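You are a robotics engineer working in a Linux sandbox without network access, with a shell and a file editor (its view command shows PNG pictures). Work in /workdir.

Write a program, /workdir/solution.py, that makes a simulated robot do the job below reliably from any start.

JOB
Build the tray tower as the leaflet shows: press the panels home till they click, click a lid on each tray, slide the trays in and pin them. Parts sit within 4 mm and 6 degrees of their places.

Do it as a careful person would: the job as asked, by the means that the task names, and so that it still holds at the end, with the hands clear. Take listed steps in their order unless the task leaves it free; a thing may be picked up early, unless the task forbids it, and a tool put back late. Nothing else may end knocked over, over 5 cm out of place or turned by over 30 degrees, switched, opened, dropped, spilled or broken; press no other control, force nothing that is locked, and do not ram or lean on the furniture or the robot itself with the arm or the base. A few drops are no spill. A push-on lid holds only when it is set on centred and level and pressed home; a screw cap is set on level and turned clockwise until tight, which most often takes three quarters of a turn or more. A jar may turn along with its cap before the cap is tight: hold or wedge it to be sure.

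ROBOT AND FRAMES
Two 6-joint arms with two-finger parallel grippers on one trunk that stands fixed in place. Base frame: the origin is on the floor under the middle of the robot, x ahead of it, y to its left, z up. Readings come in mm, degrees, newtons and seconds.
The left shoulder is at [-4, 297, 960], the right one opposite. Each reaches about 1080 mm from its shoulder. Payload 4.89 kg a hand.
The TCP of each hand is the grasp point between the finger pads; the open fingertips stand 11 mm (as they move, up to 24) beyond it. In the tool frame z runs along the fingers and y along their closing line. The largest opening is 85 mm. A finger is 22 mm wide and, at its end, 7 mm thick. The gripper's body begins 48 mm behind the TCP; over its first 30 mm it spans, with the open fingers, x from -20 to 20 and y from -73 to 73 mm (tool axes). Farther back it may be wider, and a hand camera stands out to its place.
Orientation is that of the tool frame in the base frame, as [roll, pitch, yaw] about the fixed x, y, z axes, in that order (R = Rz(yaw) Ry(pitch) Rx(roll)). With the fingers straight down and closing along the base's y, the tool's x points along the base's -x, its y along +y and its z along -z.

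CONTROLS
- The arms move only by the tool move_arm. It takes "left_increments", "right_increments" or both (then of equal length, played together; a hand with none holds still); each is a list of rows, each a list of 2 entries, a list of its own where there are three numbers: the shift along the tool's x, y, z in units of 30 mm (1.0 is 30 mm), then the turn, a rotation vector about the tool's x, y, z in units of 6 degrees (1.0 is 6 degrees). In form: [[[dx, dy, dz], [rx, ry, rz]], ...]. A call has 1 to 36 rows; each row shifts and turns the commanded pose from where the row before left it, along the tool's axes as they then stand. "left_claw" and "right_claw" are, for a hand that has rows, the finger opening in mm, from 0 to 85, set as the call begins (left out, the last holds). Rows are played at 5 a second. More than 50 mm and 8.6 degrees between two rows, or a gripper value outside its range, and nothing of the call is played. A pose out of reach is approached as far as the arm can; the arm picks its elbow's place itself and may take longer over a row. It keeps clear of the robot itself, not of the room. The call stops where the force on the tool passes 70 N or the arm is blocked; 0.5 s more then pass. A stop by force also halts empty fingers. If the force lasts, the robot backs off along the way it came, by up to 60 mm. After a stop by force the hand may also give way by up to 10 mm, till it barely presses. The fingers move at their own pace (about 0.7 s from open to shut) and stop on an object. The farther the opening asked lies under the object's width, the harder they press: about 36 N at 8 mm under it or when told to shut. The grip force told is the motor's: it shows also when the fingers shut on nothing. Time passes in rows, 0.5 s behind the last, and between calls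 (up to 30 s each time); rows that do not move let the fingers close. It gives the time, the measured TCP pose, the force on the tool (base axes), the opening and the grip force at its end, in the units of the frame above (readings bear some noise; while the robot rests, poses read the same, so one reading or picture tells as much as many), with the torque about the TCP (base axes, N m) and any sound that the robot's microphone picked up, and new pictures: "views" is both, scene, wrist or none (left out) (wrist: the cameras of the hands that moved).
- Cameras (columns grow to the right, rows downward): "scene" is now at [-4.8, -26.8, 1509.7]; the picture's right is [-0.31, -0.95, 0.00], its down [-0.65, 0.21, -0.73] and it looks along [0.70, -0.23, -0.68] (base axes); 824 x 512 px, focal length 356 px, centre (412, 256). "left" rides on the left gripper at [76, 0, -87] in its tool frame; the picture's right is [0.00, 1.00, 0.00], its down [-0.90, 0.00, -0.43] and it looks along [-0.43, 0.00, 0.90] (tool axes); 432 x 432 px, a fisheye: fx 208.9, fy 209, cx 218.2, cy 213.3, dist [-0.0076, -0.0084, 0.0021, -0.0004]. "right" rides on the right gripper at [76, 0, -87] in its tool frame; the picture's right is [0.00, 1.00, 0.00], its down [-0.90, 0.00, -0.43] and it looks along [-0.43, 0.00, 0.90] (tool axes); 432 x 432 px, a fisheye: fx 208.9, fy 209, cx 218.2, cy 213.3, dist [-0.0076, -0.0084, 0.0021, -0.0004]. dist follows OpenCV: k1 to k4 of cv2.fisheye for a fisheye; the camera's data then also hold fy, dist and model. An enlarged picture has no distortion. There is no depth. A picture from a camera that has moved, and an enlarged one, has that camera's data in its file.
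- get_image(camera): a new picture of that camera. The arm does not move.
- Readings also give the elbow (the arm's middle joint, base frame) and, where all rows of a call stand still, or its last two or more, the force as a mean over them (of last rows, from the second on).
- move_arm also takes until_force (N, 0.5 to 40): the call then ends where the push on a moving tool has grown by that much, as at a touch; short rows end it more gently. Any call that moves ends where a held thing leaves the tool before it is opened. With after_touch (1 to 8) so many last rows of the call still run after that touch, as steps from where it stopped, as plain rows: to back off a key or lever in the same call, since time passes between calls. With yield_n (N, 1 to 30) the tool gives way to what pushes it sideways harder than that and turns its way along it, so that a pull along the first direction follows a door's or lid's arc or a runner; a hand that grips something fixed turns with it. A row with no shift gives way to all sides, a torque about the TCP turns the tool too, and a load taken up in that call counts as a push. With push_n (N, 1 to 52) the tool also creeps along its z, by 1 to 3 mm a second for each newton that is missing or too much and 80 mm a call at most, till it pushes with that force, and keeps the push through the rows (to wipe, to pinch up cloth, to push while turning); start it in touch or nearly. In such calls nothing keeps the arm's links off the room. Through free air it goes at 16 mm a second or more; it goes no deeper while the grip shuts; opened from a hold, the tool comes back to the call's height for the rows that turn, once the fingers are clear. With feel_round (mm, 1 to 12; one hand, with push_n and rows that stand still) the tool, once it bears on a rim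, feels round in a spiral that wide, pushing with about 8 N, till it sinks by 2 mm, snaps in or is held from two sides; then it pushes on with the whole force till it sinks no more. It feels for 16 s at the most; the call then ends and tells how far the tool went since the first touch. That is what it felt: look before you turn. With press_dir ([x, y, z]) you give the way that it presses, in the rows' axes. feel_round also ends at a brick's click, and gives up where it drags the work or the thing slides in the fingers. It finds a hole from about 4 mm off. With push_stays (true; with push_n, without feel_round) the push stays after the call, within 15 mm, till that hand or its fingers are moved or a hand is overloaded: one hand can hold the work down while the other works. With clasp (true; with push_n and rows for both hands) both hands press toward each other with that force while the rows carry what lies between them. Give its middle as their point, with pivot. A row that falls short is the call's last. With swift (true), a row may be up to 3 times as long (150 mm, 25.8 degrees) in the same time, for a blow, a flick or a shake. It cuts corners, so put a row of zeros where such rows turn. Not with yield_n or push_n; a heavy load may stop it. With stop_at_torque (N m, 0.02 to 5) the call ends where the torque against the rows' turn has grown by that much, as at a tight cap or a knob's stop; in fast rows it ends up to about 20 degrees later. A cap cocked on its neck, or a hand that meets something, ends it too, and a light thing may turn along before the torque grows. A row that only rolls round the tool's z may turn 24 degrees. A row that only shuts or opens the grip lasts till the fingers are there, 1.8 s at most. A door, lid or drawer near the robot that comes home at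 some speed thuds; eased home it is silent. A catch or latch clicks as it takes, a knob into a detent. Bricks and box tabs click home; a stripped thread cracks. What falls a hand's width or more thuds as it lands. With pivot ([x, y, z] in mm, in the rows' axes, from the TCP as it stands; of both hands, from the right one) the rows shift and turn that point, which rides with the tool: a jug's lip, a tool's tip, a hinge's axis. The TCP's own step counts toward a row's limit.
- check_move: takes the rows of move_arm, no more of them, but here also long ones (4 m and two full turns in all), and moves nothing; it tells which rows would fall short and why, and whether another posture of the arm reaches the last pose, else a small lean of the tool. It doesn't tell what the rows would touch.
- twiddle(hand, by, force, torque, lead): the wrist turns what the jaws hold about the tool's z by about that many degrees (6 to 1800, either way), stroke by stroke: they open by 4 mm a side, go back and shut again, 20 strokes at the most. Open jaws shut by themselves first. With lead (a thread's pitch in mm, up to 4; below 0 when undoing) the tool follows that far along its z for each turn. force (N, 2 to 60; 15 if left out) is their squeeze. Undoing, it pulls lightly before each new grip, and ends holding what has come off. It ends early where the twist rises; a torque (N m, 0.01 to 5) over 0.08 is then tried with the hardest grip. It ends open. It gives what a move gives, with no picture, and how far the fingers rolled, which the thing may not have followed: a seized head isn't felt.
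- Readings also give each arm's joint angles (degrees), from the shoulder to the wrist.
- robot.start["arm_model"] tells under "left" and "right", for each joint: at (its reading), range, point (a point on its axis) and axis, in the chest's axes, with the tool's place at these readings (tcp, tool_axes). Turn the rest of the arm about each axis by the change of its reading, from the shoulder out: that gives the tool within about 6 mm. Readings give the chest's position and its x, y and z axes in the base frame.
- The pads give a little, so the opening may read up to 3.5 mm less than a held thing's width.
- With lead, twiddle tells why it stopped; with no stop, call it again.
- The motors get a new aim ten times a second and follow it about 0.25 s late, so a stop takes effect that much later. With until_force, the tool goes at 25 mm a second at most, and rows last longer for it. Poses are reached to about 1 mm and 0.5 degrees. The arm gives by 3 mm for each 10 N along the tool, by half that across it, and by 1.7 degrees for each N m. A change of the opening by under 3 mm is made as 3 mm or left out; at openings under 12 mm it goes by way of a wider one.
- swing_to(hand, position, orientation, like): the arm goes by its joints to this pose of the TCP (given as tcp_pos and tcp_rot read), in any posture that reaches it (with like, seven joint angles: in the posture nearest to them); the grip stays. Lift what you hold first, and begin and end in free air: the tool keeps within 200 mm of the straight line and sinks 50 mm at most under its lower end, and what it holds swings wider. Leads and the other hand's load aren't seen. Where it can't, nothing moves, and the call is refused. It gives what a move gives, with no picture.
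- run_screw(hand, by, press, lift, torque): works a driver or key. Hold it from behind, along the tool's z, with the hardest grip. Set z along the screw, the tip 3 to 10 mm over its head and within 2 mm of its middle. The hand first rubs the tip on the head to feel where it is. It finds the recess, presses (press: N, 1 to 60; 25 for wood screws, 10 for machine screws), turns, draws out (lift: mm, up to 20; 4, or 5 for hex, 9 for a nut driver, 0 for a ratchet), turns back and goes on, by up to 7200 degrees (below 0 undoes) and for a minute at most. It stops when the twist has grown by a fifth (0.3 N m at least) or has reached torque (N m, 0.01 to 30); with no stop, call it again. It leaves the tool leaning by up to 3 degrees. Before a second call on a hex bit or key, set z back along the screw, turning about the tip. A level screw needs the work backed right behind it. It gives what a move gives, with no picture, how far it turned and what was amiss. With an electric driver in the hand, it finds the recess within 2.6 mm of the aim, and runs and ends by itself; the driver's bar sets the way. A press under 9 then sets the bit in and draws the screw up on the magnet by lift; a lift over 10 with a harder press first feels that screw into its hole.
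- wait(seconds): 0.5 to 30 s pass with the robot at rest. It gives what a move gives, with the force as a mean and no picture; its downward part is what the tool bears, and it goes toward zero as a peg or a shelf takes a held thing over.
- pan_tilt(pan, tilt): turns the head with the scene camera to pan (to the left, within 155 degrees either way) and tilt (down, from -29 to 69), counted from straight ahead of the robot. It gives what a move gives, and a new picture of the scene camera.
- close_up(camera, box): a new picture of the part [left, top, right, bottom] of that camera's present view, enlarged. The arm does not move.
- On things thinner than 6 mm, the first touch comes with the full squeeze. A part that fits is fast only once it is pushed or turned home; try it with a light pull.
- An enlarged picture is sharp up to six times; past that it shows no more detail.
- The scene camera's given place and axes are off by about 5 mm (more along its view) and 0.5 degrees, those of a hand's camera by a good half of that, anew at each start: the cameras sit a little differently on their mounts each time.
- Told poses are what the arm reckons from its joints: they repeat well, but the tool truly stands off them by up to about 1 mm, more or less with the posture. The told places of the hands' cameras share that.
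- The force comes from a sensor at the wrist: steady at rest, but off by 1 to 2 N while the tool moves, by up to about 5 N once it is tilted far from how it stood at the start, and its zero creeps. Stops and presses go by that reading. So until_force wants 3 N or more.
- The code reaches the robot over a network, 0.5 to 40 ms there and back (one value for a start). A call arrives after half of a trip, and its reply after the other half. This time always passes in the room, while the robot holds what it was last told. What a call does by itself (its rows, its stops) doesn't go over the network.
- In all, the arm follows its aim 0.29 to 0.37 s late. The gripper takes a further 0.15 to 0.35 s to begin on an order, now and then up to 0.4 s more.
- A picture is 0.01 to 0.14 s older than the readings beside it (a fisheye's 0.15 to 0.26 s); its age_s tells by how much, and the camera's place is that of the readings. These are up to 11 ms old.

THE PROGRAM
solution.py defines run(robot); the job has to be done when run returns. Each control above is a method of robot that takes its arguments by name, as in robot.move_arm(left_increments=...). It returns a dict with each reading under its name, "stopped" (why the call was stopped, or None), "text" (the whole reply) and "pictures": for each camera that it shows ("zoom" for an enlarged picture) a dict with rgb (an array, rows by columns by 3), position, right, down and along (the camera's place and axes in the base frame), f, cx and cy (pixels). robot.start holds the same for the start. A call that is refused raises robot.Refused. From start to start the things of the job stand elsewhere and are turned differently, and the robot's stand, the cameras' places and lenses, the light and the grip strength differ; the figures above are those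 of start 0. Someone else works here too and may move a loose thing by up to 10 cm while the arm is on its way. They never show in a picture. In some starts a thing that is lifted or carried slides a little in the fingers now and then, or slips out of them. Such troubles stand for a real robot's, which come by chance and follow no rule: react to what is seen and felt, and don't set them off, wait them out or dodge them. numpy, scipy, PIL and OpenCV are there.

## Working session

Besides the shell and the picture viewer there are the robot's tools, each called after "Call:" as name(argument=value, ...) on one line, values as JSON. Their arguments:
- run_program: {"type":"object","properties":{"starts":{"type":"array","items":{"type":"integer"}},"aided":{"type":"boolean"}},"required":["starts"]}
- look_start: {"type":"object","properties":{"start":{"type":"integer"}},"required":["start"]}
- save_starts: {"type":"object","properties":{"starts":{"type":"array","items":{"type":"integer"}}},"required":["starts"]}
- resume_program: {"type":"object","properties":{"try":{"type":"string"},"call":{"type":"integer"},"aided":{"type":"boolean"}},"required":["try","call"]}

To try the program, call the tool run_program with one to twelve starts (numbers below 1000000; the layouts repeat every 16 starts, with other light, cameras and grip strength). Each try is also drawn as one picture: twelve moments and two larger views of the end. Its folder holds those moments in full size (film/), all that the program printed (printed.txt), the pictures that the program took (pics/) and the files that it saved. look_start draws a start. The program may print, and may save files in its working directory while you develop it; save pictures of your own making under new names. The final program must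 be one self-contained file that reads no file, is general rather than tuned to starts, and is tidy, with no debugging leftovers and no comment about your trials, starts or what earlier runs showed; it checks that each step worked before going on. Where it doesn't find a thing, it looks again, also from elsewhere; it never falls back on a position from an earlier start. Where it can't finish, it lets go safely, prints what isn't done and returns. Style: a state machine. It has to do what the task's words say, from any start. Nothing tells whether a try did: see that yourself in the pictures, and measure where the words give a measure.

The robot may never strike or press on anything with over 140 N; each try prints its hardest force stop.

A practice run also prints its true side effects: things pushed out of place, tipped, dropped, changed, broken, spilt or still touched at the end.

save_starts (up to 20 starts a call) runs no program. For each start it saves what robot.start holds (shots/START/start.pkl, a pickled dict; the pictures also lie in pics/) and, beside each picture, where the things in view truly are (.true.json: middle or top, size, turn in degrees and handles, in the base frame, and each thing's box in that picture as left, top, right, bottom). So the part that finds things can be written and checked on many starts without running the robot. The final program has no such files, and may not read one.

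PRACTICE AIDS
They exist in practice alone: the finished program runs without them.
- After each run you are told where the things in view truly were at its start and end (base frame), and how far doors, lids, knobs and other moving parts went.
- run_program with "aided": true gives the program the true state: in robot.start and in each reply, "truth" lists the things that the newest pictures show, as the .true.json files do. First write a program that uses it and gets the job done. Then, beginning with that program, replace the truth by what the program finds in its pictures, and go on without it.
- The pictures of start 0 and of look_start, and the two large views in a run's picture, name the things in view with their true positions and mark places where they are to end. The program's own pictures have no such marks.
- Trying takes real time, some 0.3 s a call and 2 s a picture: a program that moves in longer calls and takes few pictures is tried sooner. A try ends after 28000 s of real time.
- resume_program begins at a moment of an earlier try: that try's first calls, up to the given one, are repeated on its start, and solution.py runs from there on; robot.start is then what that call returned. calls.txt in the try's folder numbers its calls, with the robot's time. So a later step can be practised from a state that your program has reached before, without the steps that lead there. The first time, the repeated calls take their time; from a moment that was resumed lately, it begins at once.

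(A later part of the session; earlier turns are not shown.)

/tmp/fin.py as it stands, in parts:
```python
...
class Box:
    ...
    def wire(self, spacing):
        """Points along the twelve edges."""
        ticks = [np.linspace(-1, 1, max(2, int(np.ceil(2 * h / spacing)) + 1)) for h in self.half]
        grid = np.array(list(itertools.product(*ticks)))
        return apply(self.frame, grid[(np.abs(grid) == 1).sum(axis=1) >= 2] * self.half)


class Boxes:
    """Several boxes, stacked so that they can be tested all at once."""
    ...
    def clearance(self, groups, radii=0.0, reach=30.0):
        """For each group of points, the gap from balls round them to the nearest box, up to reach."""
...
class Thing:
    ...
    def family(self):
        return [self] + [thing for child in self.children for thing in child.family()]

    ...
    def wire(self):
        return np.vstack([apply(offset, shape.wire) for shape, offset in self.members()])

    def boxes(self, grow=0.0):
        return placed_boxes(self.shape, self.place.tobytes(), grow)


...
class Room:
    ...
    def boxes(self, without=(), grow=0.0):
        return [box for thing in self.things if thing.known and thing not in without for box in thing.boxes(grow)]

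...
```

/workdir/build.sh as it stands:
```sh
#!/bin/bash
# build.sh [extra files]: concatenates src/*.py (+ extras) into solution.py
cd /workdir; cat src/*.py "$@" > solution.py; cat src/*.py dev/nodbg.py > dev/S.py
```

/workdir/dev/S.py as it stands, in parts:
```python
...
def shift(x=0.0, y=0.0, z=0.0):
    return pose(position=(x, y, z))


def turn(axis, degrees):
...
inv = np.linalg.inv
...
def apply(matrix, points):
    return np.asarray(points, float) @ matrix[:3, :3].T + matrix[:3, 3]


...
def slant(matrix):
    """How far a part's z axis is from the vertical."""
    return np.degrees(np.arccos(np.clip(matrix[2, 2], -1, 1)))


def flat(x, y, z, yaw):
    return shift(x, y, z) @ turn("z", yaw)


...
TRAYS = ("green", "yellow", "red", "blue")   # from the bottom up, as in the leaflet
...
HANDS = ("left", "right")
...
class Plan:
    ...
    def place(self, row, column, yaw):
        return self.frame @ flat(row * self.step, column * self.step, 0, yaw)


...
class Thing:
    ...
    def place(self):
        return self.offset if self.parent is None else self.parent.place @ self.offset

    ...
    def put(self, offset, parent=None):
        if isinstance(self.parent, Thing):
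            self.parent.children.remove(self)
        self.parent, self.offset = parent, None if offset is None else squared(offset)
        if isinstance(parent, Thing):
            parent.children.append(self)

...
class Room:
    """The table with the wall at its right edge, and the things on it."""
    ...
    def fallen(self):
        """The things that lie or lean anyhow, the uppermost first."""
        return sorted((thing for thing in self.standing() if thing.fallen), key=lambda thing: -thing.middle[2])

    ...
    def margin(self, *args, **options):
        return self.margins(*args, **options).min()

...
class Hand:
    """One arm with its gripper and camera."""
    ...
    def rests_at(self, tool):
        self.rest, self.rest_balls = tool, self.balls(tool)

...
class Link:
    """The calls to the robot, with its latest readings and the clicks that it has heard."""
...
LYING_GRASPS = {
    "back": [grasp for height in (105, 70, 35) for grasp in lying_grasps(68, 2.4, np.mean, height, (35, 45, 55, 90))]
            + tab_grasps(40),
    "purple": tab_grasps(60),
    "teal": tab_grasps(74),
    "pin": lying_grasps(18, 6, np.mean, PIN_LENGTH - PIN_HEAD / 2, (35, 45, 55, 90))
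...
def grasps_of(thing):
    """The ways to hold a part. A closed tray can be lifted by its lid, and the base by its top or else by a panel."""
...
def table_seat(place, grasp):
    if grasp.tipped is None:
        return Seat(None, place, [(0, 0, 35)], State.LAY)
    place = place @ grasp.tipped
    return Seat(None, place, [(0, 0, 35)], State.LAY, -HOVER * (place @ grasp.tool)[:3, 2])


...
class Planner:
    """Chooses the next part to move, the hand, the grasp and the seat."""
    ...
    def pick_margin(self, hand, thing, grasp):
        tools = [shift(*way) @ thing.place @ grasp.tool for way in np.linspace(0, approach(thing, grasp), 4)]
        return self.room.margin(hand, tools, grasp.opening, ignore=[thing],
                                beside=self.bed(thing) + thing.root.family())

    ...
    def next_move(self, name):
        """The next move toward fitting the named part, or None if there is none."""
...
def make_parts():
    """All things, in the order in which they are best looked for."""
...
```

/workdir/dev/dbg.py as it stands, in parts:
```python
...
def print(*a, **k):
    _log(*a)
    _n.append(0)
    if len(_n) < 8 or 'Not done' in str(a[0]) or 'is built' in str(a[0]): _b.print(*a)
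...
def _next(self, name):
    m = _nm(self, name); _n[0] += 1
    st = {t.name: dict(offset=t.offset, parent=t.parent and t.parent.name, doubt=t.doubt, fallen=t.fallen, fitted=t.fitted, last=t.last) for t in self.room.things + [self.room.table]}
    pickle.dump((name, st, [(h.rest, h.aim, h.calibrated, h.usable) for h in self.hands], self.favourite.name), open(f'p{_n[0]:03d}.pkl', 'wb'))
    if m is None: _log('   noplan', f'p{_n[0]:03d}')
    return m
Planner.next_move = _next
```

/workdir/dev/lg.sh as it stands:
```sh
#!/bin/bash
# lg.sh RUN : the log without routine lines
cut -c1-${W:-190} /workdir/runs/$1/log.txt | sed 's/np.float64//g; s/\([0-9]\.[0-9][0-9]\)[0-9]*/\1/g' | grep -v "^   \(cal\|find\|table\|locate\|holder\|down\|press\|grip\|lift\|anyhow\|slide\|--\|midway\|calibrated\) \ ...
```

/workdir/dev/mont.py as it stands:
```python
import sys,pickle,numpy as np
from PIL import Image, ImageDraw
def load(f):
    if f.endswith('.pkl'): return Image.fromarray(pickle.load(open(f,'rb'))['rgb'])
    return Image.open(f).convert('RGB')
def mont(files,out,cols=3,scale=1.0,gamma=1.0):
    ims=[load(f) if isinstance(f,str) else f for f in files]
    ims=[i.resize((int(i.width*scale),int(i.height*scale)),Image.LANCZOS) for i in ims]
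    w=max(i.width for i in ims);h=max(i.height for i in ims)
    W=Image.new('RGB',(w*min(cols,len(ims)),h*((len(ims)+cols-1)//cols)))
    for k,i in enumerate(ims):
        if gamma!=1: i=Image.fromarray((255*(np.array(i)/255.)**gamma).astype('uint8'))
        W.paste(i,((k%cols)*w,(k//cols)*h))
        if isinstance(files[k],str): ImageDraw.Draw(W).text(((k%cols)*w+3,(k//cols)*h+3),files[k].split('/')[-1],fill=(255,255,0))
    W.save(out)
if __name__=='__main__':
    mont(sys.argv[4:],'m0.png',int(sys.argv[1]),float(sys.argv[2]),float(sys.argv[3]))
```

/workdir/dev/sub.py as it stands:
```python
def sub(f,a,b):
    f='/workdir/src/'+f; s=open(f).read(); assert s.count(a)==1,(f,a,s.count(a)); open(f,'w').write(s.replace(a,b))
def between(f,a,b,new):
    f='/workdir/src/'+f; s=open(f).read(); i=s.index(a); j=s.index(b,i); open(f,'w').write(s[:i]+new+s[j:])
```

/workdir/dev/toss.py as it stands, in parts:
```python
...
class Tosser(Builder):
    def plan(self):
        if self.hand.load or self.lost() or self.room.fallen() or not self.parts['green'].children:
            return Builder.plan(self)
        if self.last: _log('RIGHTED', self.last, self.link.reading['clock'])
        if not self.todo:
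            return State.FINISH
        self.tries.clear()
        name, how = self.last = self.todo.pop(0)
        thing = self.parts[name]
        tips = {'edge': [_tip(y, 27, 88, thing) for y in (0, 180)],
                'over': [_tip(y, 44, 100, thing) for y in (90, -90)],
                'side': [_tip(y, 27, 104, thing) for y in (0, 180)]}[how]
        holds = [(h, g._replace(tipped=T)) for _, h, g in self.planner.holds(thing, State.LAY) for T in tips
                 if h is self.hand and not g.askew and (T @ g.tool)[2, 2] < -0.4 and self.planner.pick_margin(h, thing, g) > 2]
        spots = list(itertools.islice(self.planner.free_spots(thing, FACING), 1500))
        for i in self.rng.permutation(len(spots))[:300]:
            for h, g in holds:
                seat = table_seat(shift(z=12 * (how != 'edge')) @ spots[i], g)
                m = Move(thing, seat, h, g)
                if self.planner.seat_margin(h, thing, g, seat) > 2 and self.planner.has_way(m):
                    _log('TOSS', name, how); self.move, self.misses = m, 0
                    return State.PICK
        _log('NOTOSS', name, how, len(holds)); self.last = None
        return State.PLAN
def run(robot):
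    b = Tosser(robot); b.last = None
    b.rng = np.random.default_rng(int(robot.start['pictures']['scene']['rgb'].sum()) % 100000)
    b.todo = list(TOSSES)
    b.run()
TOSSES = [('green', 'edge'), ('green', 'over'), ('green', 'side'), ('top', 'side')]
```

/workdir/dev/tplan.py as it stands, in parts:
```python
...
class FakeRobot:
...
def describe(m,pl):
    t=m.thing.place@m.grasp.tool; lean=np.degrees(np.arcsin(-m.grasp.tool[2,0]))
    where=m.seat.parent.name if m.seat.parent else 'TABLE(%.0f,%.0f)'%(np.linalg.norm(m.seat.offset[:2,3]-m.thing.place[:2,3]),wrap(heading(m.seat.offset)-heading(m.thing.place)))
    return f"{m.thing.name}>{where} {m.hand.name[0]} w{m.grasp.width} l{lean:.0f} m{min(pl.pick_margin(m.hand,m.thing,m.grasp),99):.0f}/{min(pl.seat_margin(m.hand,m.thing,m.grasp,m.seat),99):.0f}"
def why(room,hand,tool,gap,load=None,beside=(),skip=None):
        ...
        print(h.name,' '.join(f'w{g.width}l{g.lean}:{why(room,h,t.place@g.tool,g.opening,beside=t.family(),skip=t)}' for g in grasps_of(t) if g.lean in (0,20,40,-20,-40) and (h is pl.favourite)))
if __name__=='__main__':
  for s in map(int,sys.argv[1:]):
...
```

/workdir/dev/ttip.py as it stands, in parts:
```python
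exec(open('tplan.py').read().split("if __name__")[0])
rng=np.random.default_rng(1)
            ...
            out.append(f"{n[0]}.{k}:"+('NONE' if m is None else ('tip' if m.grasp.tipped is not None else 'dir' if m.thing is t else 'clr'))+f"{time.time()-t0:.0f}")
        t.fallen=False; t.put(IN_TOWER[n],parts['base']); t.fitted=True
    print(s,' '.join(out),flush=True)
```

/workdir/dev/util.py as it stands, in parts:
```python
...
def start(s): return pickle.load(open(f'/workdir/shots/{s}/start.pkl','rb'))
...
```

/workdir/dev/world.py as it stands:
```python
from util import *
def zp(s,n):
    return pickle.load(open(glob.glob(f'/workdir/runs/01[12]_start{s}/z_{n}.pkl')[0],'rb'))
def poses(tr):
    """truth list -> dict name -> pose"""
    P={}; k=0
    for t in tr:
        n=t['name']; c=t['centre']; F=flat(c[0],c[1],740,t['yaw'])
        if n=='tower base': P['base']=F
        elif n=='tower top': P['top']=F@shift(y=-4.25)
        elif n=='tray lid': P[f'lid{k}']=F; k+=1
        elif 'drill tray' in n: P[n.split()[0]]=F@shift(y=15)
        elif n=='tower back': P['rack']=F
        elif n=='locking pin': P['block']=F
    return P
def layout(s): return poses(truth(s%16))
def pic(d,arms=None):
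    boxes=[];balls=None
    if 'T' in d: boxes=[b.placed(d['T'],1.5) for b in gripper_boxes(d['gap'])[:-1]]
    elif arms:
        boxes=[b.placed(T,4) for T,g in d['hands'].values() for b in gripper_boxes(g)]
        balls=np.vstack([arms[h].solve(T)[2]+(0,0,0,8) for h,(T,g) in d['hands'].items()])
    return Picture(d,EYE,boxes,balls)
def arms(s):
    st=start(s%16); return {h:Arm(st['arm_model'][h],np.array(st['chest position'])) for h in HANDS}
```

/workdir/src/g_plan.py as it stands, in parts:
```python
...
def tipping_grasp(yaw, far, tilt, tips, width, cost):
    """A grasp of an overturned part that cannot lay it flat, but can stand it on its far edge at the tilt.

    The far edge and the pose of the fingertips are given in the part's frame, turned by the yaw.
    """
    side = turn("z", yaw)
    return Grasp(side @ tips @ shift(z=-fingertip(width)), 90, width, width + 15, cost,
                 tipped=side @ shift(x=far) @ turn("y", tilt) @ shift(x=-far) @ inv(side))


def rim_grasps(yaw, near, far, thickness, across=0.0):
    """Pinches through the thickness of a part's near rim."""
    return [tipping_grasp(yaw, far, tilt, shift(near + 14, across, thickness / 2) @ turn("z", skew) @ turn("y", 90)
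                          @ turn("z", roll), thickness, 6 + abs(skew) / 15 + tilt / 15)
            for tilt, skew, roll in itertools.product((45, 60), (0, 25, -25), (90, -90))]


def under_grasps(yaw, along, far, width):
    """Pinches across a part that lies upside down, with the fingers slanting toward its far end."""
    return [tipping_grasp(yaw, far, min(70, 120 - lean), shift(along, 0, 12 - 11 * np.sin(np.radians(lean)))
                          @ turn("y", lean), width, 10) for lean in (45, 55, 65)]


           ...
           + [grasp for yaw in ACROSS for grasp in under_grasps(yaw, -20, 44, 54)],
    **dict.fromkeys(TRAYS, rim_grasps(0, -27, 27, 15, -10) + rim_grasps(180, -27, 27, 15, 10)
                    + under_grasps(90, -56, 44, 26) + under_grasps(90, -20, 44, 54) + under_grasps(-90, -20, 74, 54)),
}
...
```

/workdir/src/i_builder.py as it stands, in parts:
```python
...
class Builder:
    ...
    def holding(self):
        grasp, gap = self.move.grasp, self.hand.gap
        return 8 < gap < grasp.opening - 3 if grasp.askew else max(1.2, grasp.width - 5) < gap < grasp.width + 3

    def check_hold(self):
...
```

```bash
cd /workdir && diff -rq src src_ctx10; sed -i "s#G='/workdir/src/g_plan.py'; B='/workdir/src/i_builder.py'#G='g_plan.py'; B='i_builder.py'#" /tmp/e1.py && python3 /tmp/e1.py && ./build.sh dev/dbg.py dev/toss.py && cd dev && (for s in 0 4; do python3 ttip.py $s & done; wait; for s in 1 7; do python3 ttip.py $s & done; wait)
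```

```text
4 g.edge:NONE1 g.edge2:tip0 g.over:tip0 g.overT:NONE0 g.overH:tip0 y.edge:tip0 y.edge2:tip0 y.over:tip0 y.overT:tip20 y.overH:NONE37 r.edge:tip0 r.edge2:NONE0 r.over:tip0 r.overT:tip0 r.overH:tip0 b.edge:tip0 b.edge2:tip0 b.over:tip0 b.overT:NONE33 b.overH:tip0
0 g.edge:tip0 g.edge2:tip0 g.over:tip0 g.overT:NONE0 g.overH:tip0 y.edge:tip0 y.edge2:tip0 y.over:tip0 y.overT:tip0 y.overH:tip13 r.edge:tip0 r.edge2:NONE0 r.over:tip0 r.overT:tip0 r.overH:tip0 b.edge:tip0 b.edge2:tip0 b.over:tip0 b.overT:NONE32 b.overH:NONE47
7 g.edge:NONE0 g.edge2:tip0 g.over:tip0 g.overT:NONE0 g.overH:tip0 y.edge:tip0 y.edge2:tip0 y.over:tip0 y.overT:tip0 y.overH:tip0 r.edge:NONE0 r.edge2:dir0 r.over:tip0 r.overT:tip0 r.overH:tip0 b.edge:tip0 b.edge2:tip0 b.over:tip0 b.overT:NONE0 b.overH:tip0
1 g.edge:tip0 g.edge2:tip0 g.over:tip14 g.overT:tip0 g.overH:tip0 y.edge:tip0 y.edge2:tip0 y.over:tip0 y.overT:tip17 y.overH:tip0 r.edge:tip0 r.edge2:dir0 r.over:tip0 r.overT:tip0 r.overH:tip0 b.edge:tip0 b.edge2:tip0 b.over:tip0 b.overT:NONE49 b.overH:tip0
```

```bash
cd /workdir/dev && python3 - <<'EOF'
s=open('ttip.py').read()
s=s.replace("""        t.fallen=False;""","""            if m is None:
                h=pl.favourite; print('  ',n,k,apply(inv(T),P[:3,3]),' '.join(f'w{g.width}{"t" if g.tipped is not None else ""}:{why(room,h,t.place@g.tool,g.opening,beside=room.things,skip=t)}/{pl.pick_margin(h,t,g):.0f}' for g in grasps_of(t)[:14]))
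        t.fallen=False;""").replace("rng=np","S.LONGEST_SEARCH=4; rng=np")
s+="""
t=parts['green']; h=pl.favourite
for g in LYING_GRASPS['green'][::3]+LYING_GRASPS['green'][-9:]:
    best=[]
    for yaw in range(0,360,30):
        seat=table_seat(T@flat(150,250,0,yaw),g); best.append(room.margin(h,[seat.place()@g.tool],g.width,ignore=room.things,zones=False))
    print(g.width,round(slant(g.tipped)),np.round(best))
"""
open('ttip2.py','w').write(s)
EOF
python3 ttip2.py 4
```

```text
   green edge [184.   157.72  26.88] w36:wall-223/-265 w36:wall-194/-230 w36:wall-223/-265 w36:wall-194/-230 w15t:wall-7/-7 w15t:wall-7/-7 w15t:wall-5/-5 w15t:wall-5/-5 w15t:wall-10/-10 w15t:wall-10/-10 w15t:wall-7/-7 w15t:wall-7/-7 w15t:wall-5/-5 w15t:wall-5/-5
   green overT [184.   157.72  25.03] w26t:wall-146/-171 w26t:wall-151/-175 w54t:wall-133/-157 w54t:wall-137/-162 w54t:joint-0/-8 w54t:bare-3/-3
   yellow overH [ 68.39 372.86  27.35] w26t:joint-3/-3 w26t:joint-3/-3 w26t:joint-5/-5 w54t:joint-5/-5 w54t:joint-6/-6 w54t:joint-8/-8 w54t:top-4/-24
   red edge2 [81.68 74.12 26.94] w36:wall-286/-327 w36:wall-254/-290 w36:wall-286/-327 w36:wall-254/-290 w15t:wall-58/-58 w15t:wall-58/-58 w15t:wall-63/-63 w15t:wall-63/-63 w15t:wall-47/-47 w15t:wall-47/-47 w15t:wall-58/-58 w15t:wall-58/-58 w15t:wall-63/-63 w15t:wall-63/-63
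   blue overT [133.2  235.86  24.95] w26t:top-44/-44 w26t:purple-54/-59 w54t:top-20/-28 w54t:top-54/-57 w54t:wall-104/-137 w54t:wall-120/-157
4 g.edge:NONE1 g.edge2:tip0 g.over:tip0 g.overT:NONE0 g.overH:tip0 y.edge:tip0 y.edge2:tip0 y.over:tip0 y.overT:tip8 y.overH:NONE12 r.edge:tip0 r.edge2:NONE0 r.over:tip0 r.overT:tip0 r.overH:tip0 b.edge:tip0 b.edge2:tip0 b.over:tip0 b.overT:NONE12 b.overH:tip0
15 45 [ 30.   8. -43. -75. -64.  -9.  30.  30.  30.   4.  30.  30.]
15 45 [ -4. -61. -96. -78. -12.  30.  30.  30.  25.  28.  30.  30.]
15 60 [ 30.  26.  -6. -22. -12.  24.  30.  30.  30. -24.  30.  30.]
15 60 [-11. -47. -55. -25.  30.  30.  30.  30.  30.  30.  30.  30.]
15 45 [ 30.  30.  30.   3.  30.  30.  30.  21. -33. -73. -71. -24.]
15 45 [ 30.  30.  24.  28.  30.  30.   9. -47. -86. -77. -20.  30.]
15 60 [ 30.  30.  30. -24.  30.  30.  30.  30.   3. -20. -19.  10.]
15 60 [ 30.  30.  30.  30.  30.  30.   3. -33. -46. -24.  29.  30.]
26 70 [-120. -112.  -45.  -17.   14.   30.   -2.   11.   30.   30.   -2.  -62.]
54 70 [-106. -100.  -37.  -17.   15.   22.   -4.   14.   15.   13.   -0.  -53.]
54 70 [ -5.  18.  30.  30.   3. -42. -89. -84. -28. -17.  16.  20.]
26 70 [-120. -112.  -45.  -17.   14.   30.   -2.   11.   30.   30.   -2.  -62.]
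26 65 [-115. -107.  -42.  -15.   21.   30.   11.   23.   30.   30.    2.  -61.]
26 55 [-128. -120.  -49.  -15.   20.   30.   13.   20.   30.   30.    1.  -70.]
54 70 [-106. -100.  -37.  -17.   15.   22.   -4.   14.   15.   13.   -0.  -53.]
54 65 [-99. -93. -33. -15.  22.  24.  10.  25.  30.  30.   4. -50.]
54 55 [-108. -101.  -38.  -15.   22.   25.   11.   24.   30.   30.    3.  -56.]
54 70 [ -5.  18.  30.  30.   3. -42. -89. -84. -28. -17.  16.  20.]
54 65 [  9.  25.  30.  30.   7. -41. -85. -80. -25. -15.  24.  23.]
54 55 [ 10.  25.  30.  30.   4. -49. -97. -91. -32. -15.  22.  24.]
```

```bash
cd /workdir && python3 - <<'EOF'
import sys; sys.path.insert(0,'/workdir/dev')
from sub import *
between('g_plan.py','def rim_grasps','def under_grasps','''def rim_grasps(yaw, near, far, thickness):
    """Pinches through the thickness of a part's near rim. Fingers that lean turn the part as they shut."""
    return [tipping_grasp(yaw, far, 50 - lean, shift(near + 14, 0, thickness / 2) @ turn("z", skew)
                          @ turn("y", 90 + lean) @ turn("z", roll), thickness, 8 + abs(skew) / 15 + abs(lean) / 4)
            for lean, skew, roll in itertools.product((0, 22, -22), (0, 20, -20, 40, -40), (90, -90))]


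''')
sub('g_plan.py','''    **dict.fromkeys(TRAYS, rim_grasps(0, -27, 27, 15, -10) + rim_grasps(180, -27, 27, 15, 10)
''','''    **dict.fromkeys(TRAYS, rim_grasps(0, -27, 27, 15) + rim_grasps(180, -27, 27, 15)
''')
sub('g_plan.py','90, width, width + 15, cost,','90, width, width + 17, cost,')
EOF
./build.sh dev/dbg.py dev/toss.py; cd dev; sed -i 's/S.LONGEST_SEARCH=4; //' ttip2.py; sed -i '/^t=parts/,$d' ttip2.py; sed -i "s/for g in grasps_of(t)\[:14\]/for g in sorted(grasps_of(t),key=lambda g:-pl.pick_margin(h,t,g))[:5]/" ttip2.py;  (for s in 0 4; do python3 ttip2.py $s >/tmp/o$s & done; wait; for s in 1 7; do python3 ttip2.py $s >/tmp/o$s & done; wait); cat /tmp/o0 /tmp/o4 /tmp/o1 /tmp/o7
```

```text
   blue overH [191.33 250.77  27.44] w54t:top-23/-24 w15t:bare-35/-35 w15t:bare-35/-35 w26t:top-31/-40 w15t:bare-34/-48
0 g.edge:tip0 g.edge2:tip0 g.over:tip0 g.overT:clr1 g.overH:tip0 y.edge:tip0 y.edge2:tip0 y.over:tip0 y.overT:tip0 y.overH:tip0 r.edge:tip0 r.edge2:tip0 r.over:tip0 r.overT:tip0 r.overH:tip0 b.edge:tip0 b.edge2:tip0 b.over:tip0 b.overT:tip0 b.overH:NONE71
   yellow overH [ 68.39 372.86  27.35] w26t:joint-3/-3 w26t:joint-3/-3 w26t:joint-5/-5 w54t:joint-5/-5 w54t:joint-6/-6
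4 g.edge:tip0 g.edge2:tip0 g.over:tip0 g.overT:tip0 g.overH:tip0 y.edge:tip0 y.edge2:tip0 y.over:tip0 y.overT:tip0 y.overH:NONE65 r.edge:tip0 r.edge2:tip0 r.over:tip0 r.overT:tip0 r.overH:tip0 b.edge:tip0 b.edge2:tip0 b.over:tip0 b.overT:tip0 b.overH:tip0
1 g.edge:tip0 g.edge2:tip0 g.over:tip12 g.overT:tip0 g.overH:tip0 y.edge:tip0 y.edge2:tip0 y.over:tip0 y.overT:tip0 y.overH:tip0 r.edge:tip0 r.edge2:dir0 r.over:tip0 r.overT:tip0 r.overH:tip0 b.edge:tip0 b.edge2:tip0 b.over:tip0 b.overT:tip0 b.overH:tip0
7 g.edge:tip0 g.edge2:tip0 g.over:tip0 g.overT:tip0 g.overH:tip0 y.edge:tip0 y.edge2:tip0 y.over:tip0 y.overT:tip0 y.overH:tip0 r.edge:tip0 r.edge2:dir0 r.over:tip0 r.overT:tip0 r.overH:tip0 b.edge:tip0 b.edge2:tip0 b.over:tip0 b.overT:tip0 b.overH:tip0
```

Call:
run_program(starts=[16,20,17,23], aided=true)

```text
start 16: the program ran to its end; ended at 389 s after 179 calls; force stops 0; side effects: none; picture: runs/028_start16/film.png
truly, at the start (base frame, mm): tower base middle [738.0, -205.0, 749.0], turned 90.0 degrees; green drill tray middle [726.0, -480.0, 747.0], turned -80.0 degrees; yellow drill tray middle [698.0, -318.0, 747.0], turned -88.0 degrees; red drill tray middle [711.0, -582.0, 747.0], turned 95.0 degrees; blue drill tray middle [724.0, -393.0, 747.0], turned -88.0 degrees; locking pin middle [689.0, 86.0, 815.0], turned -82.0 degrees; teal tower side middle [848.0, 133.0, 822.0], turned -85.0 degrees; tower back middle [855.0, 51.0, 822.0], turned -85.0 degrees; purple tower side middle [862.0, -31.0, 822.0], turned -85.0 degrees; tower top middle [702.0, -75.0, 754.0], turned 76.0 degrees; tray lid middle [1006.0, -549.0, 747.0], turned -2.0 degrees; tray lid middle [894.0, -189.0, 747.0], turned -97.0 degrees; tray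 lid middle [918.0, -521.0, 747.0], turned 163.0 degrees; tray lid middle [900.0, -315.0, 747.0], turned -114.0 degrees; pin block middle [689.0, 86.0, 762.0], turned -82.0 degrees; panel rack middle [855.0, 51.0, 749.0], turned -85.0 degrees
truly, at the end (base frame, mm): tower base middle [738.0, -205.0, 749.0], turned 90.0 degrees; green drill tray middle [606.0, -390.0, 759.0], turned 176.0 degrees; yellow drill tray middle [698.0, -318.0, 747.0], turned -88.0 degrees; red drill tray middle [711.0, -582.0, 747.0], turned 95.0 degrees; blue drill tray middle [724.0, -393.0, 747.0], turned -88.0 degrees; locking pin middle [689.0, 86.0, 815.0], turned -82.0 degrees; teal tower side middle [848.0, 133.0, 822.0], turned -85.0 degrees; tower back middle [855.0, 51.0, 822.0], turned -85.0 degrees; purple tower side middle [862.0, -31.0, 822.0], turned -85.0 degrees; tower top middle [702.0, -75.0, 754.0], turned 76.0 degrees; tray lid middle [1006.0, -549.0, 747.0], turned -2.0 degrees; tray lid middle [894.0, -189.0, 747.0], turned -97.0 degrees; tray lid middle [918.0, -521.0, 747.0], turned 163.0 degrees; tray lid middle [607.0, -375.0, 747.0], turned -4.0 degrees
The tray tower is built and pinned.

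start 20: the program ran to its end; ended at 389 s after 197 calls; force stops 0; side effects: none; picture: runs/028_start20/film.png
truly, at the start (base frame, mm): tower base middle [748.0, -193.0, 749.0], turned -82.0 degrees; green drill tray middle [667.0, -485.0, 747.0], turned -90.0 degrees; yellow drill tray middle [580.0, -274.0, 747.0], turned 76.0 degrees; red drill tray middle [595.0, -568.0, 747.0], turned 94.0 degrees; blue drill tray middle [616.0, -405.0, 747.0], turned -98.0 degrees; locking pin middle [656.0, 82.0, 815.0], turned -71.0 degrees; teal tower side middle [805.0, 99.0, 822.0], turned -79.0 degrees; tower back middle [820.0, 18.0, 822.0], turned -79.0 degrees; purple tower side middle [835.0, -63.0, 822.0], turned -79.0 degrees; tower top middle [654.0, -47.0, 754.0], turned 111.0 degrees; tray lid middle [864.0, -476.0, 747.0], turned -92.0 degrees; tray lid middle [742.0, -313.0, 747.0], turned -87.0 degrees; tray lid middle [818.0, -567.0, 747.0], turned -124.0 degrees; tray lid middle [889.0, -401.0, 747.0], turned -86.0 degrees; pin block middle [656.0, 82.0, 762.0], turned -71.0 degrees; panel rack middle [820.0, 18.0, 749.0], turned -79.0 degrees
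truly, at the end (base frame, mm): tower base middle [748.0, -193.0, 749.0], turned -82.0 degrees; green drill tray middle [564.0, -235.0, 763.0], turned 178.0 degrees; yellow drill tray middle [579.0, -276.0, 747.0], turned 78.0 degrees; red drill tray middle [595.0, -568.0, 747.0], turned 94.0 degrees; blue drill tray middle [616.0, -405.0, 747.0], turned -98.0 degrees; locking pin middle [656.0, 82.0, 815.0], turned -71.0 degrees; teal tower side middle [805.0, 99.0, 822.0], turned -79.0 degrees; tower back middle [820.0, 18.0, 822.0], turned -79.0 degrees; purple tower side middle [835.0, -63.0, 822.0], turned -79.0 degrees; tower top middle [654.0, -47.0, 754.0], turned 111.0 degrees; tray lid middle [864.0, -476.0, 747.0], turned -92.0 degrees; tray lid middle [564.0, -221.0, 750.0], turned 178.0 degrees; tray lid middle [818.0, -567.0, 747.0], turned -124.0 degrees; tray lid middle [889.0, -401.0, 747.0], turned -86.0 degrees
The tray tower is built and pinned.

start 17: the program ran to its end; ended at 365 s after 195 calls; force stops 0; side effects: none; picture: runs/028_start17/film.png
truly, at the start (base frame, mm): tower base middle [639.0, 518.0, 749.0], turned -39.0 degrees; green drill tray middle [752.0, 204.0, 747.0], turned -53.0 degrees; yellow drill tray middle [606.0, 316.0, 747.0], turned 149.0 degrees; red drill tray middle [786.0, 77.0, 747.0], turned -31.0 degrees; blue drill tray middle [698.0, 286.0, 747.0], turned -41.0 degrees; locking pin middle [349.0, 574.0, 815.0], turned -17.0 degrees; teal tower side middle [447.0, 773.0, 822.0], turned -53.0 degrees; tower back middle [496.0, 707.0, 822.0], turned -53.0 degrees; purple tower side middle [546.0, 641.0, 822.0], turned -53.0 degrees; tower top middle [459.0, 407.0, 754.0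], turned -49.0 degrees; tray lid middle [894.0, 333.0, 747.0], turned -29.0 degrees; tray lid middle [738.0, 452.0, 747.0], turned -38.0 degrees; tray lid middle [980.0, 287.0, 747.0], turned 138.0 degrees; tray lid middle [807.0, 398.0, 747.0], turned -49.0 degrees; roof knob middle [233.0, 986.0, 770.0], turned -45.0 degrees; pin block middle [349.0, 574.0, 762.0], turned -17.0 degrees
truly, at the end (base frame, mm): tower base middle [639.0, 518.0, 749.0], turned -39.0 degrees; green drill tray middle [774.0, 345.0, 759.0], turned 25.0 degrees; yellow drill tray middle [606.0, 316.0, 747.0], turned 149.0 degrees; red drill tray middle [786.0, 77.0, 747.0], turned -31.0 degrees; blue drill tray middle [698.0, 286.0, 747.0], turned -41.0 degrees; locking pin middle [349.0, 574.0, 815.0], turned -17.0 degrees; teal tower side middle [447.0, 773.0, 822.0], turned -53.0 degrees; tower back middle [496.0, 707.0, 822.0], turned -53.0 degrees; purple tower side middle [546.0, 641.0, 822.0], turned -53.0 degrees; tower top middle [459.0, 407.0, 754.0], turned -49.0 degrees; tray lid middle [781.0, 331.0, 747.0], turned -155.0 degrees; tray lid middle [738.0, 452.0, 747.0], turned -38.0 degrees; tray lid middle [980.0, 287.0, 747.0], turned 138.0 degrees; tray lid middle [807.0, 401.0, 747.0], turned -50.0 degrees; pin block middle [349.0, 574.0, 762.0], turned -17.0 degrees
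plan: no hand gets at the green part
plan: no hand gets at the green part
plan: no hand gets at the green part
plan: no hand gets at the green part
plan: no hand gets at the green part
plan: no hand gets at the green part
Not done: green

start 23: the program ran to its end; ended at 545 s after 267 calls; force stops 0; side effects: none; picture: runs/028_start23/film.png
truly, at the start (base frame, mm): tower base middle [749.0, -136.0, 749.0], turned -95.0 degrees; green drill tray middle [670.0, -446.0, 747.0], turned -91.0 degrees; yellow drill tray middle [685.0, -264.0, 747.0], turned -70.0 degrees; red drill tray middle [564.0, -534.0, 747.0], turned -92.0 degrees; blue drill tray middle [629.0, -362.0, 747.0], turned 90.0 degrees; locking pin middle [664.0, 158.0, 815.0], turned -103.0 degrees; teal tower side middle [778.0, 165.0, 822.0], turned -86.0 degrees; tower back middle [783.0, 83.0, 822.0], turned -86.0 degrees; purple tower side middle [788.0, 1.0, 822.0], turned -86.0 degrees; tower top middle [595.0, 15.0, 754.0], turned 44.0 degrees; tray lid middle [811.0, -443.0, 747.0], turned -94.0 degrees; tray lid middle [853.0, -265.0, 747.0], turned -179.0 degrees; tray lid middle [953.0, -532.0, 747.0], turned 90.0 degrees; tray lid middle [908.0, -395.0, 747.0], turned -2.0 degrees; pin block middle [664.0, 158.0, 762.0], turned -103.0 degrees; panel rack middle [783.0, 83.0, 749.0], turned -86.0 degrees
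truly, at the end (base frame, mm): tower base middle [750.0, -137.0, 749.0], turned -95.0 degrees; green drill tray middle [609.0, -140.0, 747.0], turned 178.0 degrees; yellow drill tray middle [685.0, -264.0, 747.0], turned -70.0 degrees; red drill tray middle [564.0, -534.0, 747.0], turned -92.0 degrees; blue drill tray middle [629.0, -362.0, 747.0], turned 90.0 degrees; locking pin middle [664.0, 158.0, 815.0], turned -103.0 degrees; teal tower side middle [778.0, 165.0, 822.0], turned -86.0 degrees; tower back middle [783.0, 83.0, 822.0], turned -86.0 degrees; purple tower side middle [788.0, 1.0, 822.0], turned -86.0 degrees; tower top middle [575.0, 16.0, 754.0], turned -118.0 degrees; tray lid middle [608.0, -155.0, 759.0], turned 178.0 degrees; tray lid middle [853.0, -265.0, 747.0], turned -179.0 degrees; tray lid middle [953.0, -532.0, 747.0], turned 90.0 degrees; tray lid middle [908.0, -395.0, 747.0], turned -2.0 degrees
Not done: green
```

```bash
cd /workdir && python3 dev/final.py /tmp/fin.py; for s in 16 20 17 23; do echo "=== $s"; W=200 dev/lg.sh 028_start$s | sed -n '/TOSS/,$p' | head -45; done
```

```text
once: ['check', 'numpy', 'press', 'slide', 'thread']
unused in guesses {'score'}
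undefined: set() 2590 lines
=== 16
TOSS green edge
   load green slid [-0.91 -0.39 -0.4  -0.47  0.02  0.05] 0.91 0.93 0.92 133 TRUE-prior [1.1 0.2 0.1] -fit [2.  0.3 0.4] tilt 88 88.10 #16.0
   hunt green ((0.87), 459, array([ 877.69, -327.65,  765.01]), (92.23)) #18.0
   examine green 3 ((0.93), 453, array([ 877.86, -327.47,  766.32]), (92.59)) TRUE-prior [-0.7 -0.5  0.1] -fit [-0.7 -0.5  0.1] tilt 92 92.60 #19.0
   move green base right (40, 36, 53, 7.0, False, (0, 0, 10), None) 20.00 11.89 
   load green firm [-0.97 -0.72  1.21  0.    0.17  0.02] 0.96 0.96 0.95 120 TRUE-prior [ 0.1 -0.4  1.5] -fit [0.9 0.4 0.3] tilt 92 92.60 #23.0
   load green firm [ 0.56  0.41 -0.59 -0.2  -0.33  0.03] 1.00 1.00 0.99 121 TRUE-prior [ 0.9  0.7 -0.7] -fit [ 0.5  0.2 -0.2] tilt 1 0.50 #25.0
   load green firm [-0.01 -0.36  0.41  0.07 -0.04  0.05] 0.83 0.83 0.81 121 TRUE-prior [ 0.1 -0.4  0.6] -fit [0.2 0.  0.2] tilt 1 0.10 #26.0
   tray green [-0.59  1.29 -0.1  -0.01 -0.06 -0.23] 0.45 0.55 211 [0.15 0.17 0.45] #28.1
RIGHTED ('green', 'edge') 277.4
TOSS green over
   load green firm [0.57 0.18 2.45 0.2  0.12 0.02] 0.81 0.81 0.77 93 TRUE-prior [ 2.2 -0.4  1.8] -fit [ 1.6 -0.5 -0.6] tilt 100 100.20 #30.0
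   hunt green ((0.91), 612, array([ 606.1 , -389.11,  755.94]), (4.31)) #32.0
   examine green 3 ((0.99), 463, array([ 606.35, -389.95,  757.86]), (179.34)) TRUE-prior [ 0.4 -0.1 -1.1] -fit [ 0.4 -0.1 -1.1] tilt 180 179.30 #33.0
The tray tower is built and pinned.
=== 20
TOSS green edge
   load green firm [-1.22 -0.11 -0.12 -0.46  0.56  0.12] 0.96 0.96 0.95 121 TRUE-prior [ 0.5 -0.2  0.4] -fit [ 1.4 -0.4  0.6] tilt 88 88.50 #15.0
   hunt green ((0.97), 478, array([ 736.38, -449.45,  766.09]), (91.81)) #17.0
   examine green 3 ((0.98), 459, array([ 737.05, -449.64,  766.73]), (93.23)) TRUE-prior [-0.2  0.1 -0.4] -fit [-0.2  0.1 -0.4] tilt 93 93.20 #18.0
   move green base right (40, 36, 53, 7.0, False, (0, 0, 10), None) 5.39 6.38 
   load green firm [-1.08 -0.11  0.96  0.04  0.17 -0.24] 0.99 0.99 0.99 119 TRUE-prior [ 0.5 -0.3  1. ] -fit [ 1.6 -0.1  0.1] tilt 93 93.60 #22.0
   load green firm [ 0.68 -0.47 -0.35  0.09 -0.1  -0.1 ] 1.00 1.00 0.99 121 TRUE-prior [ 0.9 -0.2  0.4] -fit [0.3 0.4 0.7] tilt 1 0.10 #24.0
   load green firm [-0.24 -0.05 -0.15 -0.01 -0.08  0.1 ] 0.96 0.96 0.96 119 TRUE-prior [0.6 0.7 0.7] -fit [0.9 0.7 0.9] tilt 1 0.00 #25.0
   tray green [ 0.15  1.35 -0.34  0.01  0.01  0.19] 0.69 0.65 182 [0.11 0.16 0.44] #27.1
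RIGHTED ('green', 'edge') 246.6
TOSS green over
   load green firm [-0.43  0.61  0.71  0.   -0.16 -0.17] 0.55 0.55 0.30 111 TRUE-prior [ 1.4 -0.3  3.1] -fit [ 1.8 -0.8  2.3] tilt 100 99.60 #29.0
   hunt green ((0.52), 464, array([ 564.49, -220.16,  757.72]), (170.83)) #31.3
   hunt green ((0.91), 608, array([ 563.19, -234.31,  760.09]), (9.77)) #35.1
   examine green 3 ((0.95), 464, array([ 563.59, -234.78,  762.28]), (172.87)) TRUE-prior [-0.4 -0.3 -0.7] -fit [-0.4 -0.3 -0.7] tilt 173 172.90 #37.0
The tray tower is built and pinned.
=== 17
TOSS green edge
   load green slid [-2.03  0.    0.09 -0.12  2.58 -0.04] 0.81 0.86 0.82 120 TRUE-prior [0.3 0.4 0.3] -fit [0.8 0.3 0.8] tilt 88 90.90 #15.0
   hunt green ((0.95), 435, array([814.16, 246.86, 766.95]), (92.40)) #17.0
   examine green 3 ((0.99), 449, array([814.49, 247.22, 767.14]), (92.23)) TRUE-prior [ 0.2 -0.6 -0.7] -fit [ 0.2 -0.6 -0.7] tilt 92 92.20 #18.0
   move green None left (40, 36, 53, 7.0, False, (0, 0, 10), None) 20.00 30.00 
   load green firm [-1.36 -0.56  1.21 -0.    0.13 -0.13] 0.96 0.96 0.95 121 TRUE-prior [-0.2  0.2  1.5] -fit [1.1 0.8 0.3] tilt 92 92.90 #22.0
   load green firm [ 0.52 -0.33  0.9  -0.   -0.14  0.22] 0.94 0.94 0.94 121 TRUE-prior [0.9 0.3 0.8] -fit [ 0.3  0.6 -0.2] tilt 1 0.20 #23.0
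RIGHTED ('green', 'edge') 229.6
TOSS green over
   load green firm [-1.22 -0.23 -0.03  0.13 -0.04  0.01] 0.68 0.68 0.64 85 TRUE-prior [0.6 0.2 0.7] -fit [1.8 0.4 0.7] tilt 100 99.90 #26.0
   hunt green ((0.72), 628, array([773.37, 345.35, 757.42]), (5.83)) #28.0
   examine green 3 ((0.97), 495, array([773.96, 344.85, 757.91]), (179.15)) TRUE-prior [ 0.1 -0.1 -1.1] -fit [ 0.1 -0.1 -1.1] tilt 180 179.20 #29.0
   noplan p031
plan: no hand gets at the green part
   noplan p033
plan: no hand gets at the green part
   noplan p035
plan: no hand gets at the green part
   noplan p037
plan: no hand gets at the green part
   noplan p039
plan: no hand gets at the green part
   noplan p041
plan: no hand gets at the green part
   noplan p043
plan: no hand gets at the green part
Not done: green
=== 23
TOSS green edge
   load green slid [-1.84 -0.47  0.34 -0.46  1.22 -0.01] 0.73 0.82 0.82 134 TRUE-prior [-0.8 -0.3  0.8] -fit [ 0.4 -0.1  0.6] tilt 88 89.30 #16.0
   hunt green ((0.95), 474, array([ 722.12, -446.95,  766.06]), (93.05)) #18.0
   examine green 3 ((0.99), 444, array([ 722.29, -446.98,  766.14]), (93.04)) TRUE-prior [-0.8  0.8 -0.8] -fit [-0.8  0.8 -0.8] tilt 93 93.00 #19.0
   move green None right (40, 36, 53, 7.0, False, (0, 0, 10), None) 20.00 30.00 
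   load green firm [-1.09 -0.73  0.47  0.01  0.61 -0.01] 0.85 0.85 0.81 121 TRUE-prior [-0.1 -0.   1. ] -fit [0.6 0.7 0.7] tilt 93 93.20 #23.0
   load green firm [ 0.25  0.5   0.32  0.08 -0.25  0.22] 0.94 0.94 0.94 121 TRUE-prior [0.4 0.6 0.2] -fit [ 0.3  0.1 -0.2] tilt 1 0.50 #24.0
RIGHTED ('green', 'edge') 246.9
NOTOSS green over 0
TOSS green side
   load green firm [-1.26 -0.36  0.75 -0.25  0.6  -0.  ] 0.78 0.78 0.72 121 TRUE-prior [ 0.3 -0.2  0.1] -fit [ 1.2 -0.  -0.5] tilt 104 104.50 #27.0
   hunt green ((0.13), 288, array([ 689.41, -132.08,  758.78]), (156.84)) #29.1
   hunt green ((0.15), 303, array([555.83,   9.8 , 863.16]), (118.55)) #33.1
   hunt green ((0.36), 359, array([ 789.41, -138.36,  761.44]), (23.29)) #37.0
   hunt green ((0.96), 475, array([ 620.76, -170.56,  765.78]), (91.60)) #40.4
   examine green 3 ((0.96), 437, array([ 621.08, -170.1 ,  766.55]), (92.53)) TRUE-prior [-0.4  0.  -0.1] -fit [-0.4  0.  -0.1] tilt 93 92.50 #43.0
   move green None right (90, 15, 32, 8.0, False, (0, 0, 10), array([[ 0.64,  0.  ,  0.77,  9.64],
       [ 0.  ,  1.  ,  0.  ,  0.  ],
       [-0.77,  0.  ,  0.64, 20.68],
       [ 0.  ,  0.  ,  0.  ,  1.  ]])) 30.00 30.00 
   load green firm [-0.06 -0.74  0.13 -0.25 -0.06  0.22] 0.98 0.98 0.97 124 TRUE-prior [-1.3 -1.2  1. ] -fit [-1.2 -0.5  0.9] tilt 92 92.20 #47.0
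   load green firm [-1.7  -1.17  0.77 -0.23  0.03 -0.1 ] 0.72 0.72 0.64 128 TRUE-prior [-0.9 -0.4  0.8] -fit [0.8 0.6 0. ] tilt 50 49.70 #48.0
RIGHTED ('green', 'side') 485.3
TOSS top side
   load top firm [ 0.25 -2.2   1.19  0.34  0.35  0.19] 0.62 0.62 0.64 145 TRUE-prior [ 0.6 -2.9  1.3] -fit [ 0.2 -0.5  0.1] tilt 104 103.40 #51.0
RIGHTED ('top', 'side') 539.8
Not done: green
```

```bash
cd /workdir && python3 - <<'EOF'
s=open('dev/toss.py').read()
s=s.replace("def run(robot):","""_res = Planner.rescues
Planner.rescues = lambda self, thing, seats, least: _res(self, thing, [], least)
def run(robot):""")
s=s.replace("TOSSES = [('green', 'edge'), ('green', 'over'), ('green', 'side'), ('top', 'side')]","TOSSES = [('green', 'over'), ('green', 'side'), ('green', 'over')]")
open('dev/toss.py','w').write(s)
EOF
./build.sh dev/dbg.py dev/toss.py; ls runs/028_start23/pics/*.png | tail -4; python3 dev/mont.py 3 1 0.75 $(ls runs/028_start23/pics/*.png | tail -3); cd dev; cat > why17.py <<'EOF'
exec(open('tplan.py').read().split("if __name__")[0])
def loadplan(run,n,s):
    name,st,hs,fav=pickle.load(open(f'/workdir/runs/{run}/p{n:03d}.pkl','rb'))
    link=Link(FakeRobot(start(s%16))); parts=make_parts(); room=Room(list(parts.values()))
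    hands=[Hand(h,link,room) for h in HANDS]; hands[0].other,hands[1].other=hands[::-1]
    allp=dict(parts,table=room.table)
    for k,v in st.items():
        t=allp[k]; t.put(v['offset'],allp.get(v['parent'])); t.doubt,t.fallen,t.fitted,t.last=v['doubt'],v['fallen'],v['fitted'],v['last']
    for h,(r,a,c,u) in zip(hands,hs): h.rests_at(r); h.aim=a; h.calibrated=c; h.usable=u
    pl=Planner(room,parts,hands); pl.favourite=[h for h in hands if h.name==fav][0]
    return name,pl
if __name__=='__main__':
    run=sys.argv[1]; name,pl=loadplan(run,int(sys.argv[2]),int(run.split('start')[1])); room=pl.room
    for t in room.fallen():
        print(t.name,apply(inv(room.table.place),t.middle),(inv(room.table.place)@t.place)[:3,:3].round(2).tolist())
        for h in pl.hands:
            print(h.name,' '.join(f'w{g.width}l{g.lean}{"t" if g.tipped is not None else ""}:{why(room,h,t.place@g.tool,g.opening,beside=room.things,skip=t)}/{pl.pick_margin(h,t,g):.0f}' for g in sorted(grasps_of(t),key=lambda g:-pl.pick_margin(h,t,g))[:9]))
    t0=time.time(); m=pl.next_move(name); print(m and describe(m,pl),time.time()-t0)
EOF
python3 why17.py 028_start17 31
```

```text
runs/028_start23/pics/270_right.png
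runs/028_start23/pics/272_zoom.png
runs/028_start23/pics/284_zoom.png
runs/028_start23/pics/307_right.png
green [242.93 243.27  17.44] [[0.94, -0.33, 0.0], [-0.33, -0.94, 0.01], [-0.0, -0.01, -1.0]]
left w26l90t:purple-3/-3 w54l90t:purple-11/-11 w26l90t:purple-31/-31 w54l90t:purple-43/-43 w54l90t:wall-31/-70 w54l90t:wall-60/-105
right w54l90t:wall-128/-162 w54l90t:wall-151/-190 w54l90t:reach-218/-241 w26l90t:reach-239/-263 w54l90t:reach-240/-267 w26l90t:reach-263/-290
None 0.22017431259155273
```

View /workdir/m0.png

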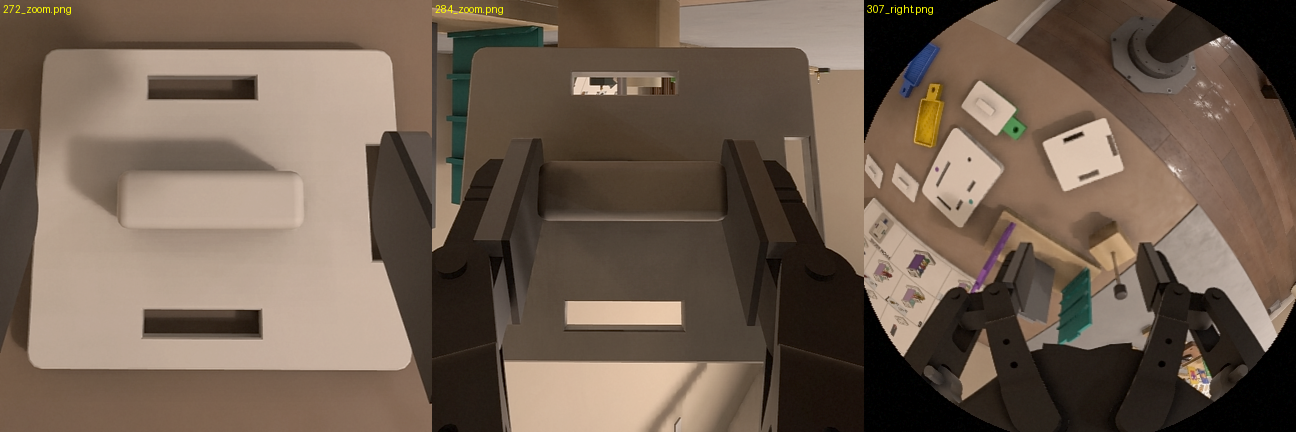

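```bash
cd /workdir && python3 - <<'EOF'
import sys; sys.path.insert(0,'/workdir/dev')
from sub import *
sub('g_plan.py','itertools.product((0, 22, -22), (0, 20, -20, 40, -40), (90, -90))','itertools.product((0, 20, -20, -32), (0, 20, -20, 40, -40), (90, -90))')
sub('g_plan.py','90, width, width + 17, cost,','90, width, width + 17, cost, askew=True,')
sub('i_builder.py','''        return 8 < gap < grasp.opening - 3 if grasp.askew else max(1.2, grasp.width - 5) < gap < grasp.width + 3
''','''        least = max(1.2, grasp.width - 5)
        return min(least, 8) < gap < grasp.opening - 3 if grasp.askew else least < gap < grasp.width + 3
''')
s=open('dev/toss.py').read()
s=s.replace("TOSSES = [('green', 'over'), ('green', 'side'), ('green', 'over')]","TOSSES = [('green', 'over'), ('top', 'side'), ('top', 'side'), ('green', 'over'), ('green', 'side')]")
s=s.replace("for i in self.rng.permutation(len(spots))[:300]:","""others = Boxes(self.room.boxes(thing.family()))
        spots = [p for p in spots if others.clearance(apply(p, thing.wire())[None], 0, 60)[0] > 45] or spots
        for i in self.rng.permutation(len(spots))[:300]:""")
open('dev/toss.py','w').write(s)
EOF
./build.sh dev/dbg.py dev/toss.py; python3 dev/final.py /tmp/fin.py
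```

```text
once: ['check', 'numpy', 'press', 'slide', 'thread']
unused in guesses {'score'}
undefined: set() 2591 lines
```

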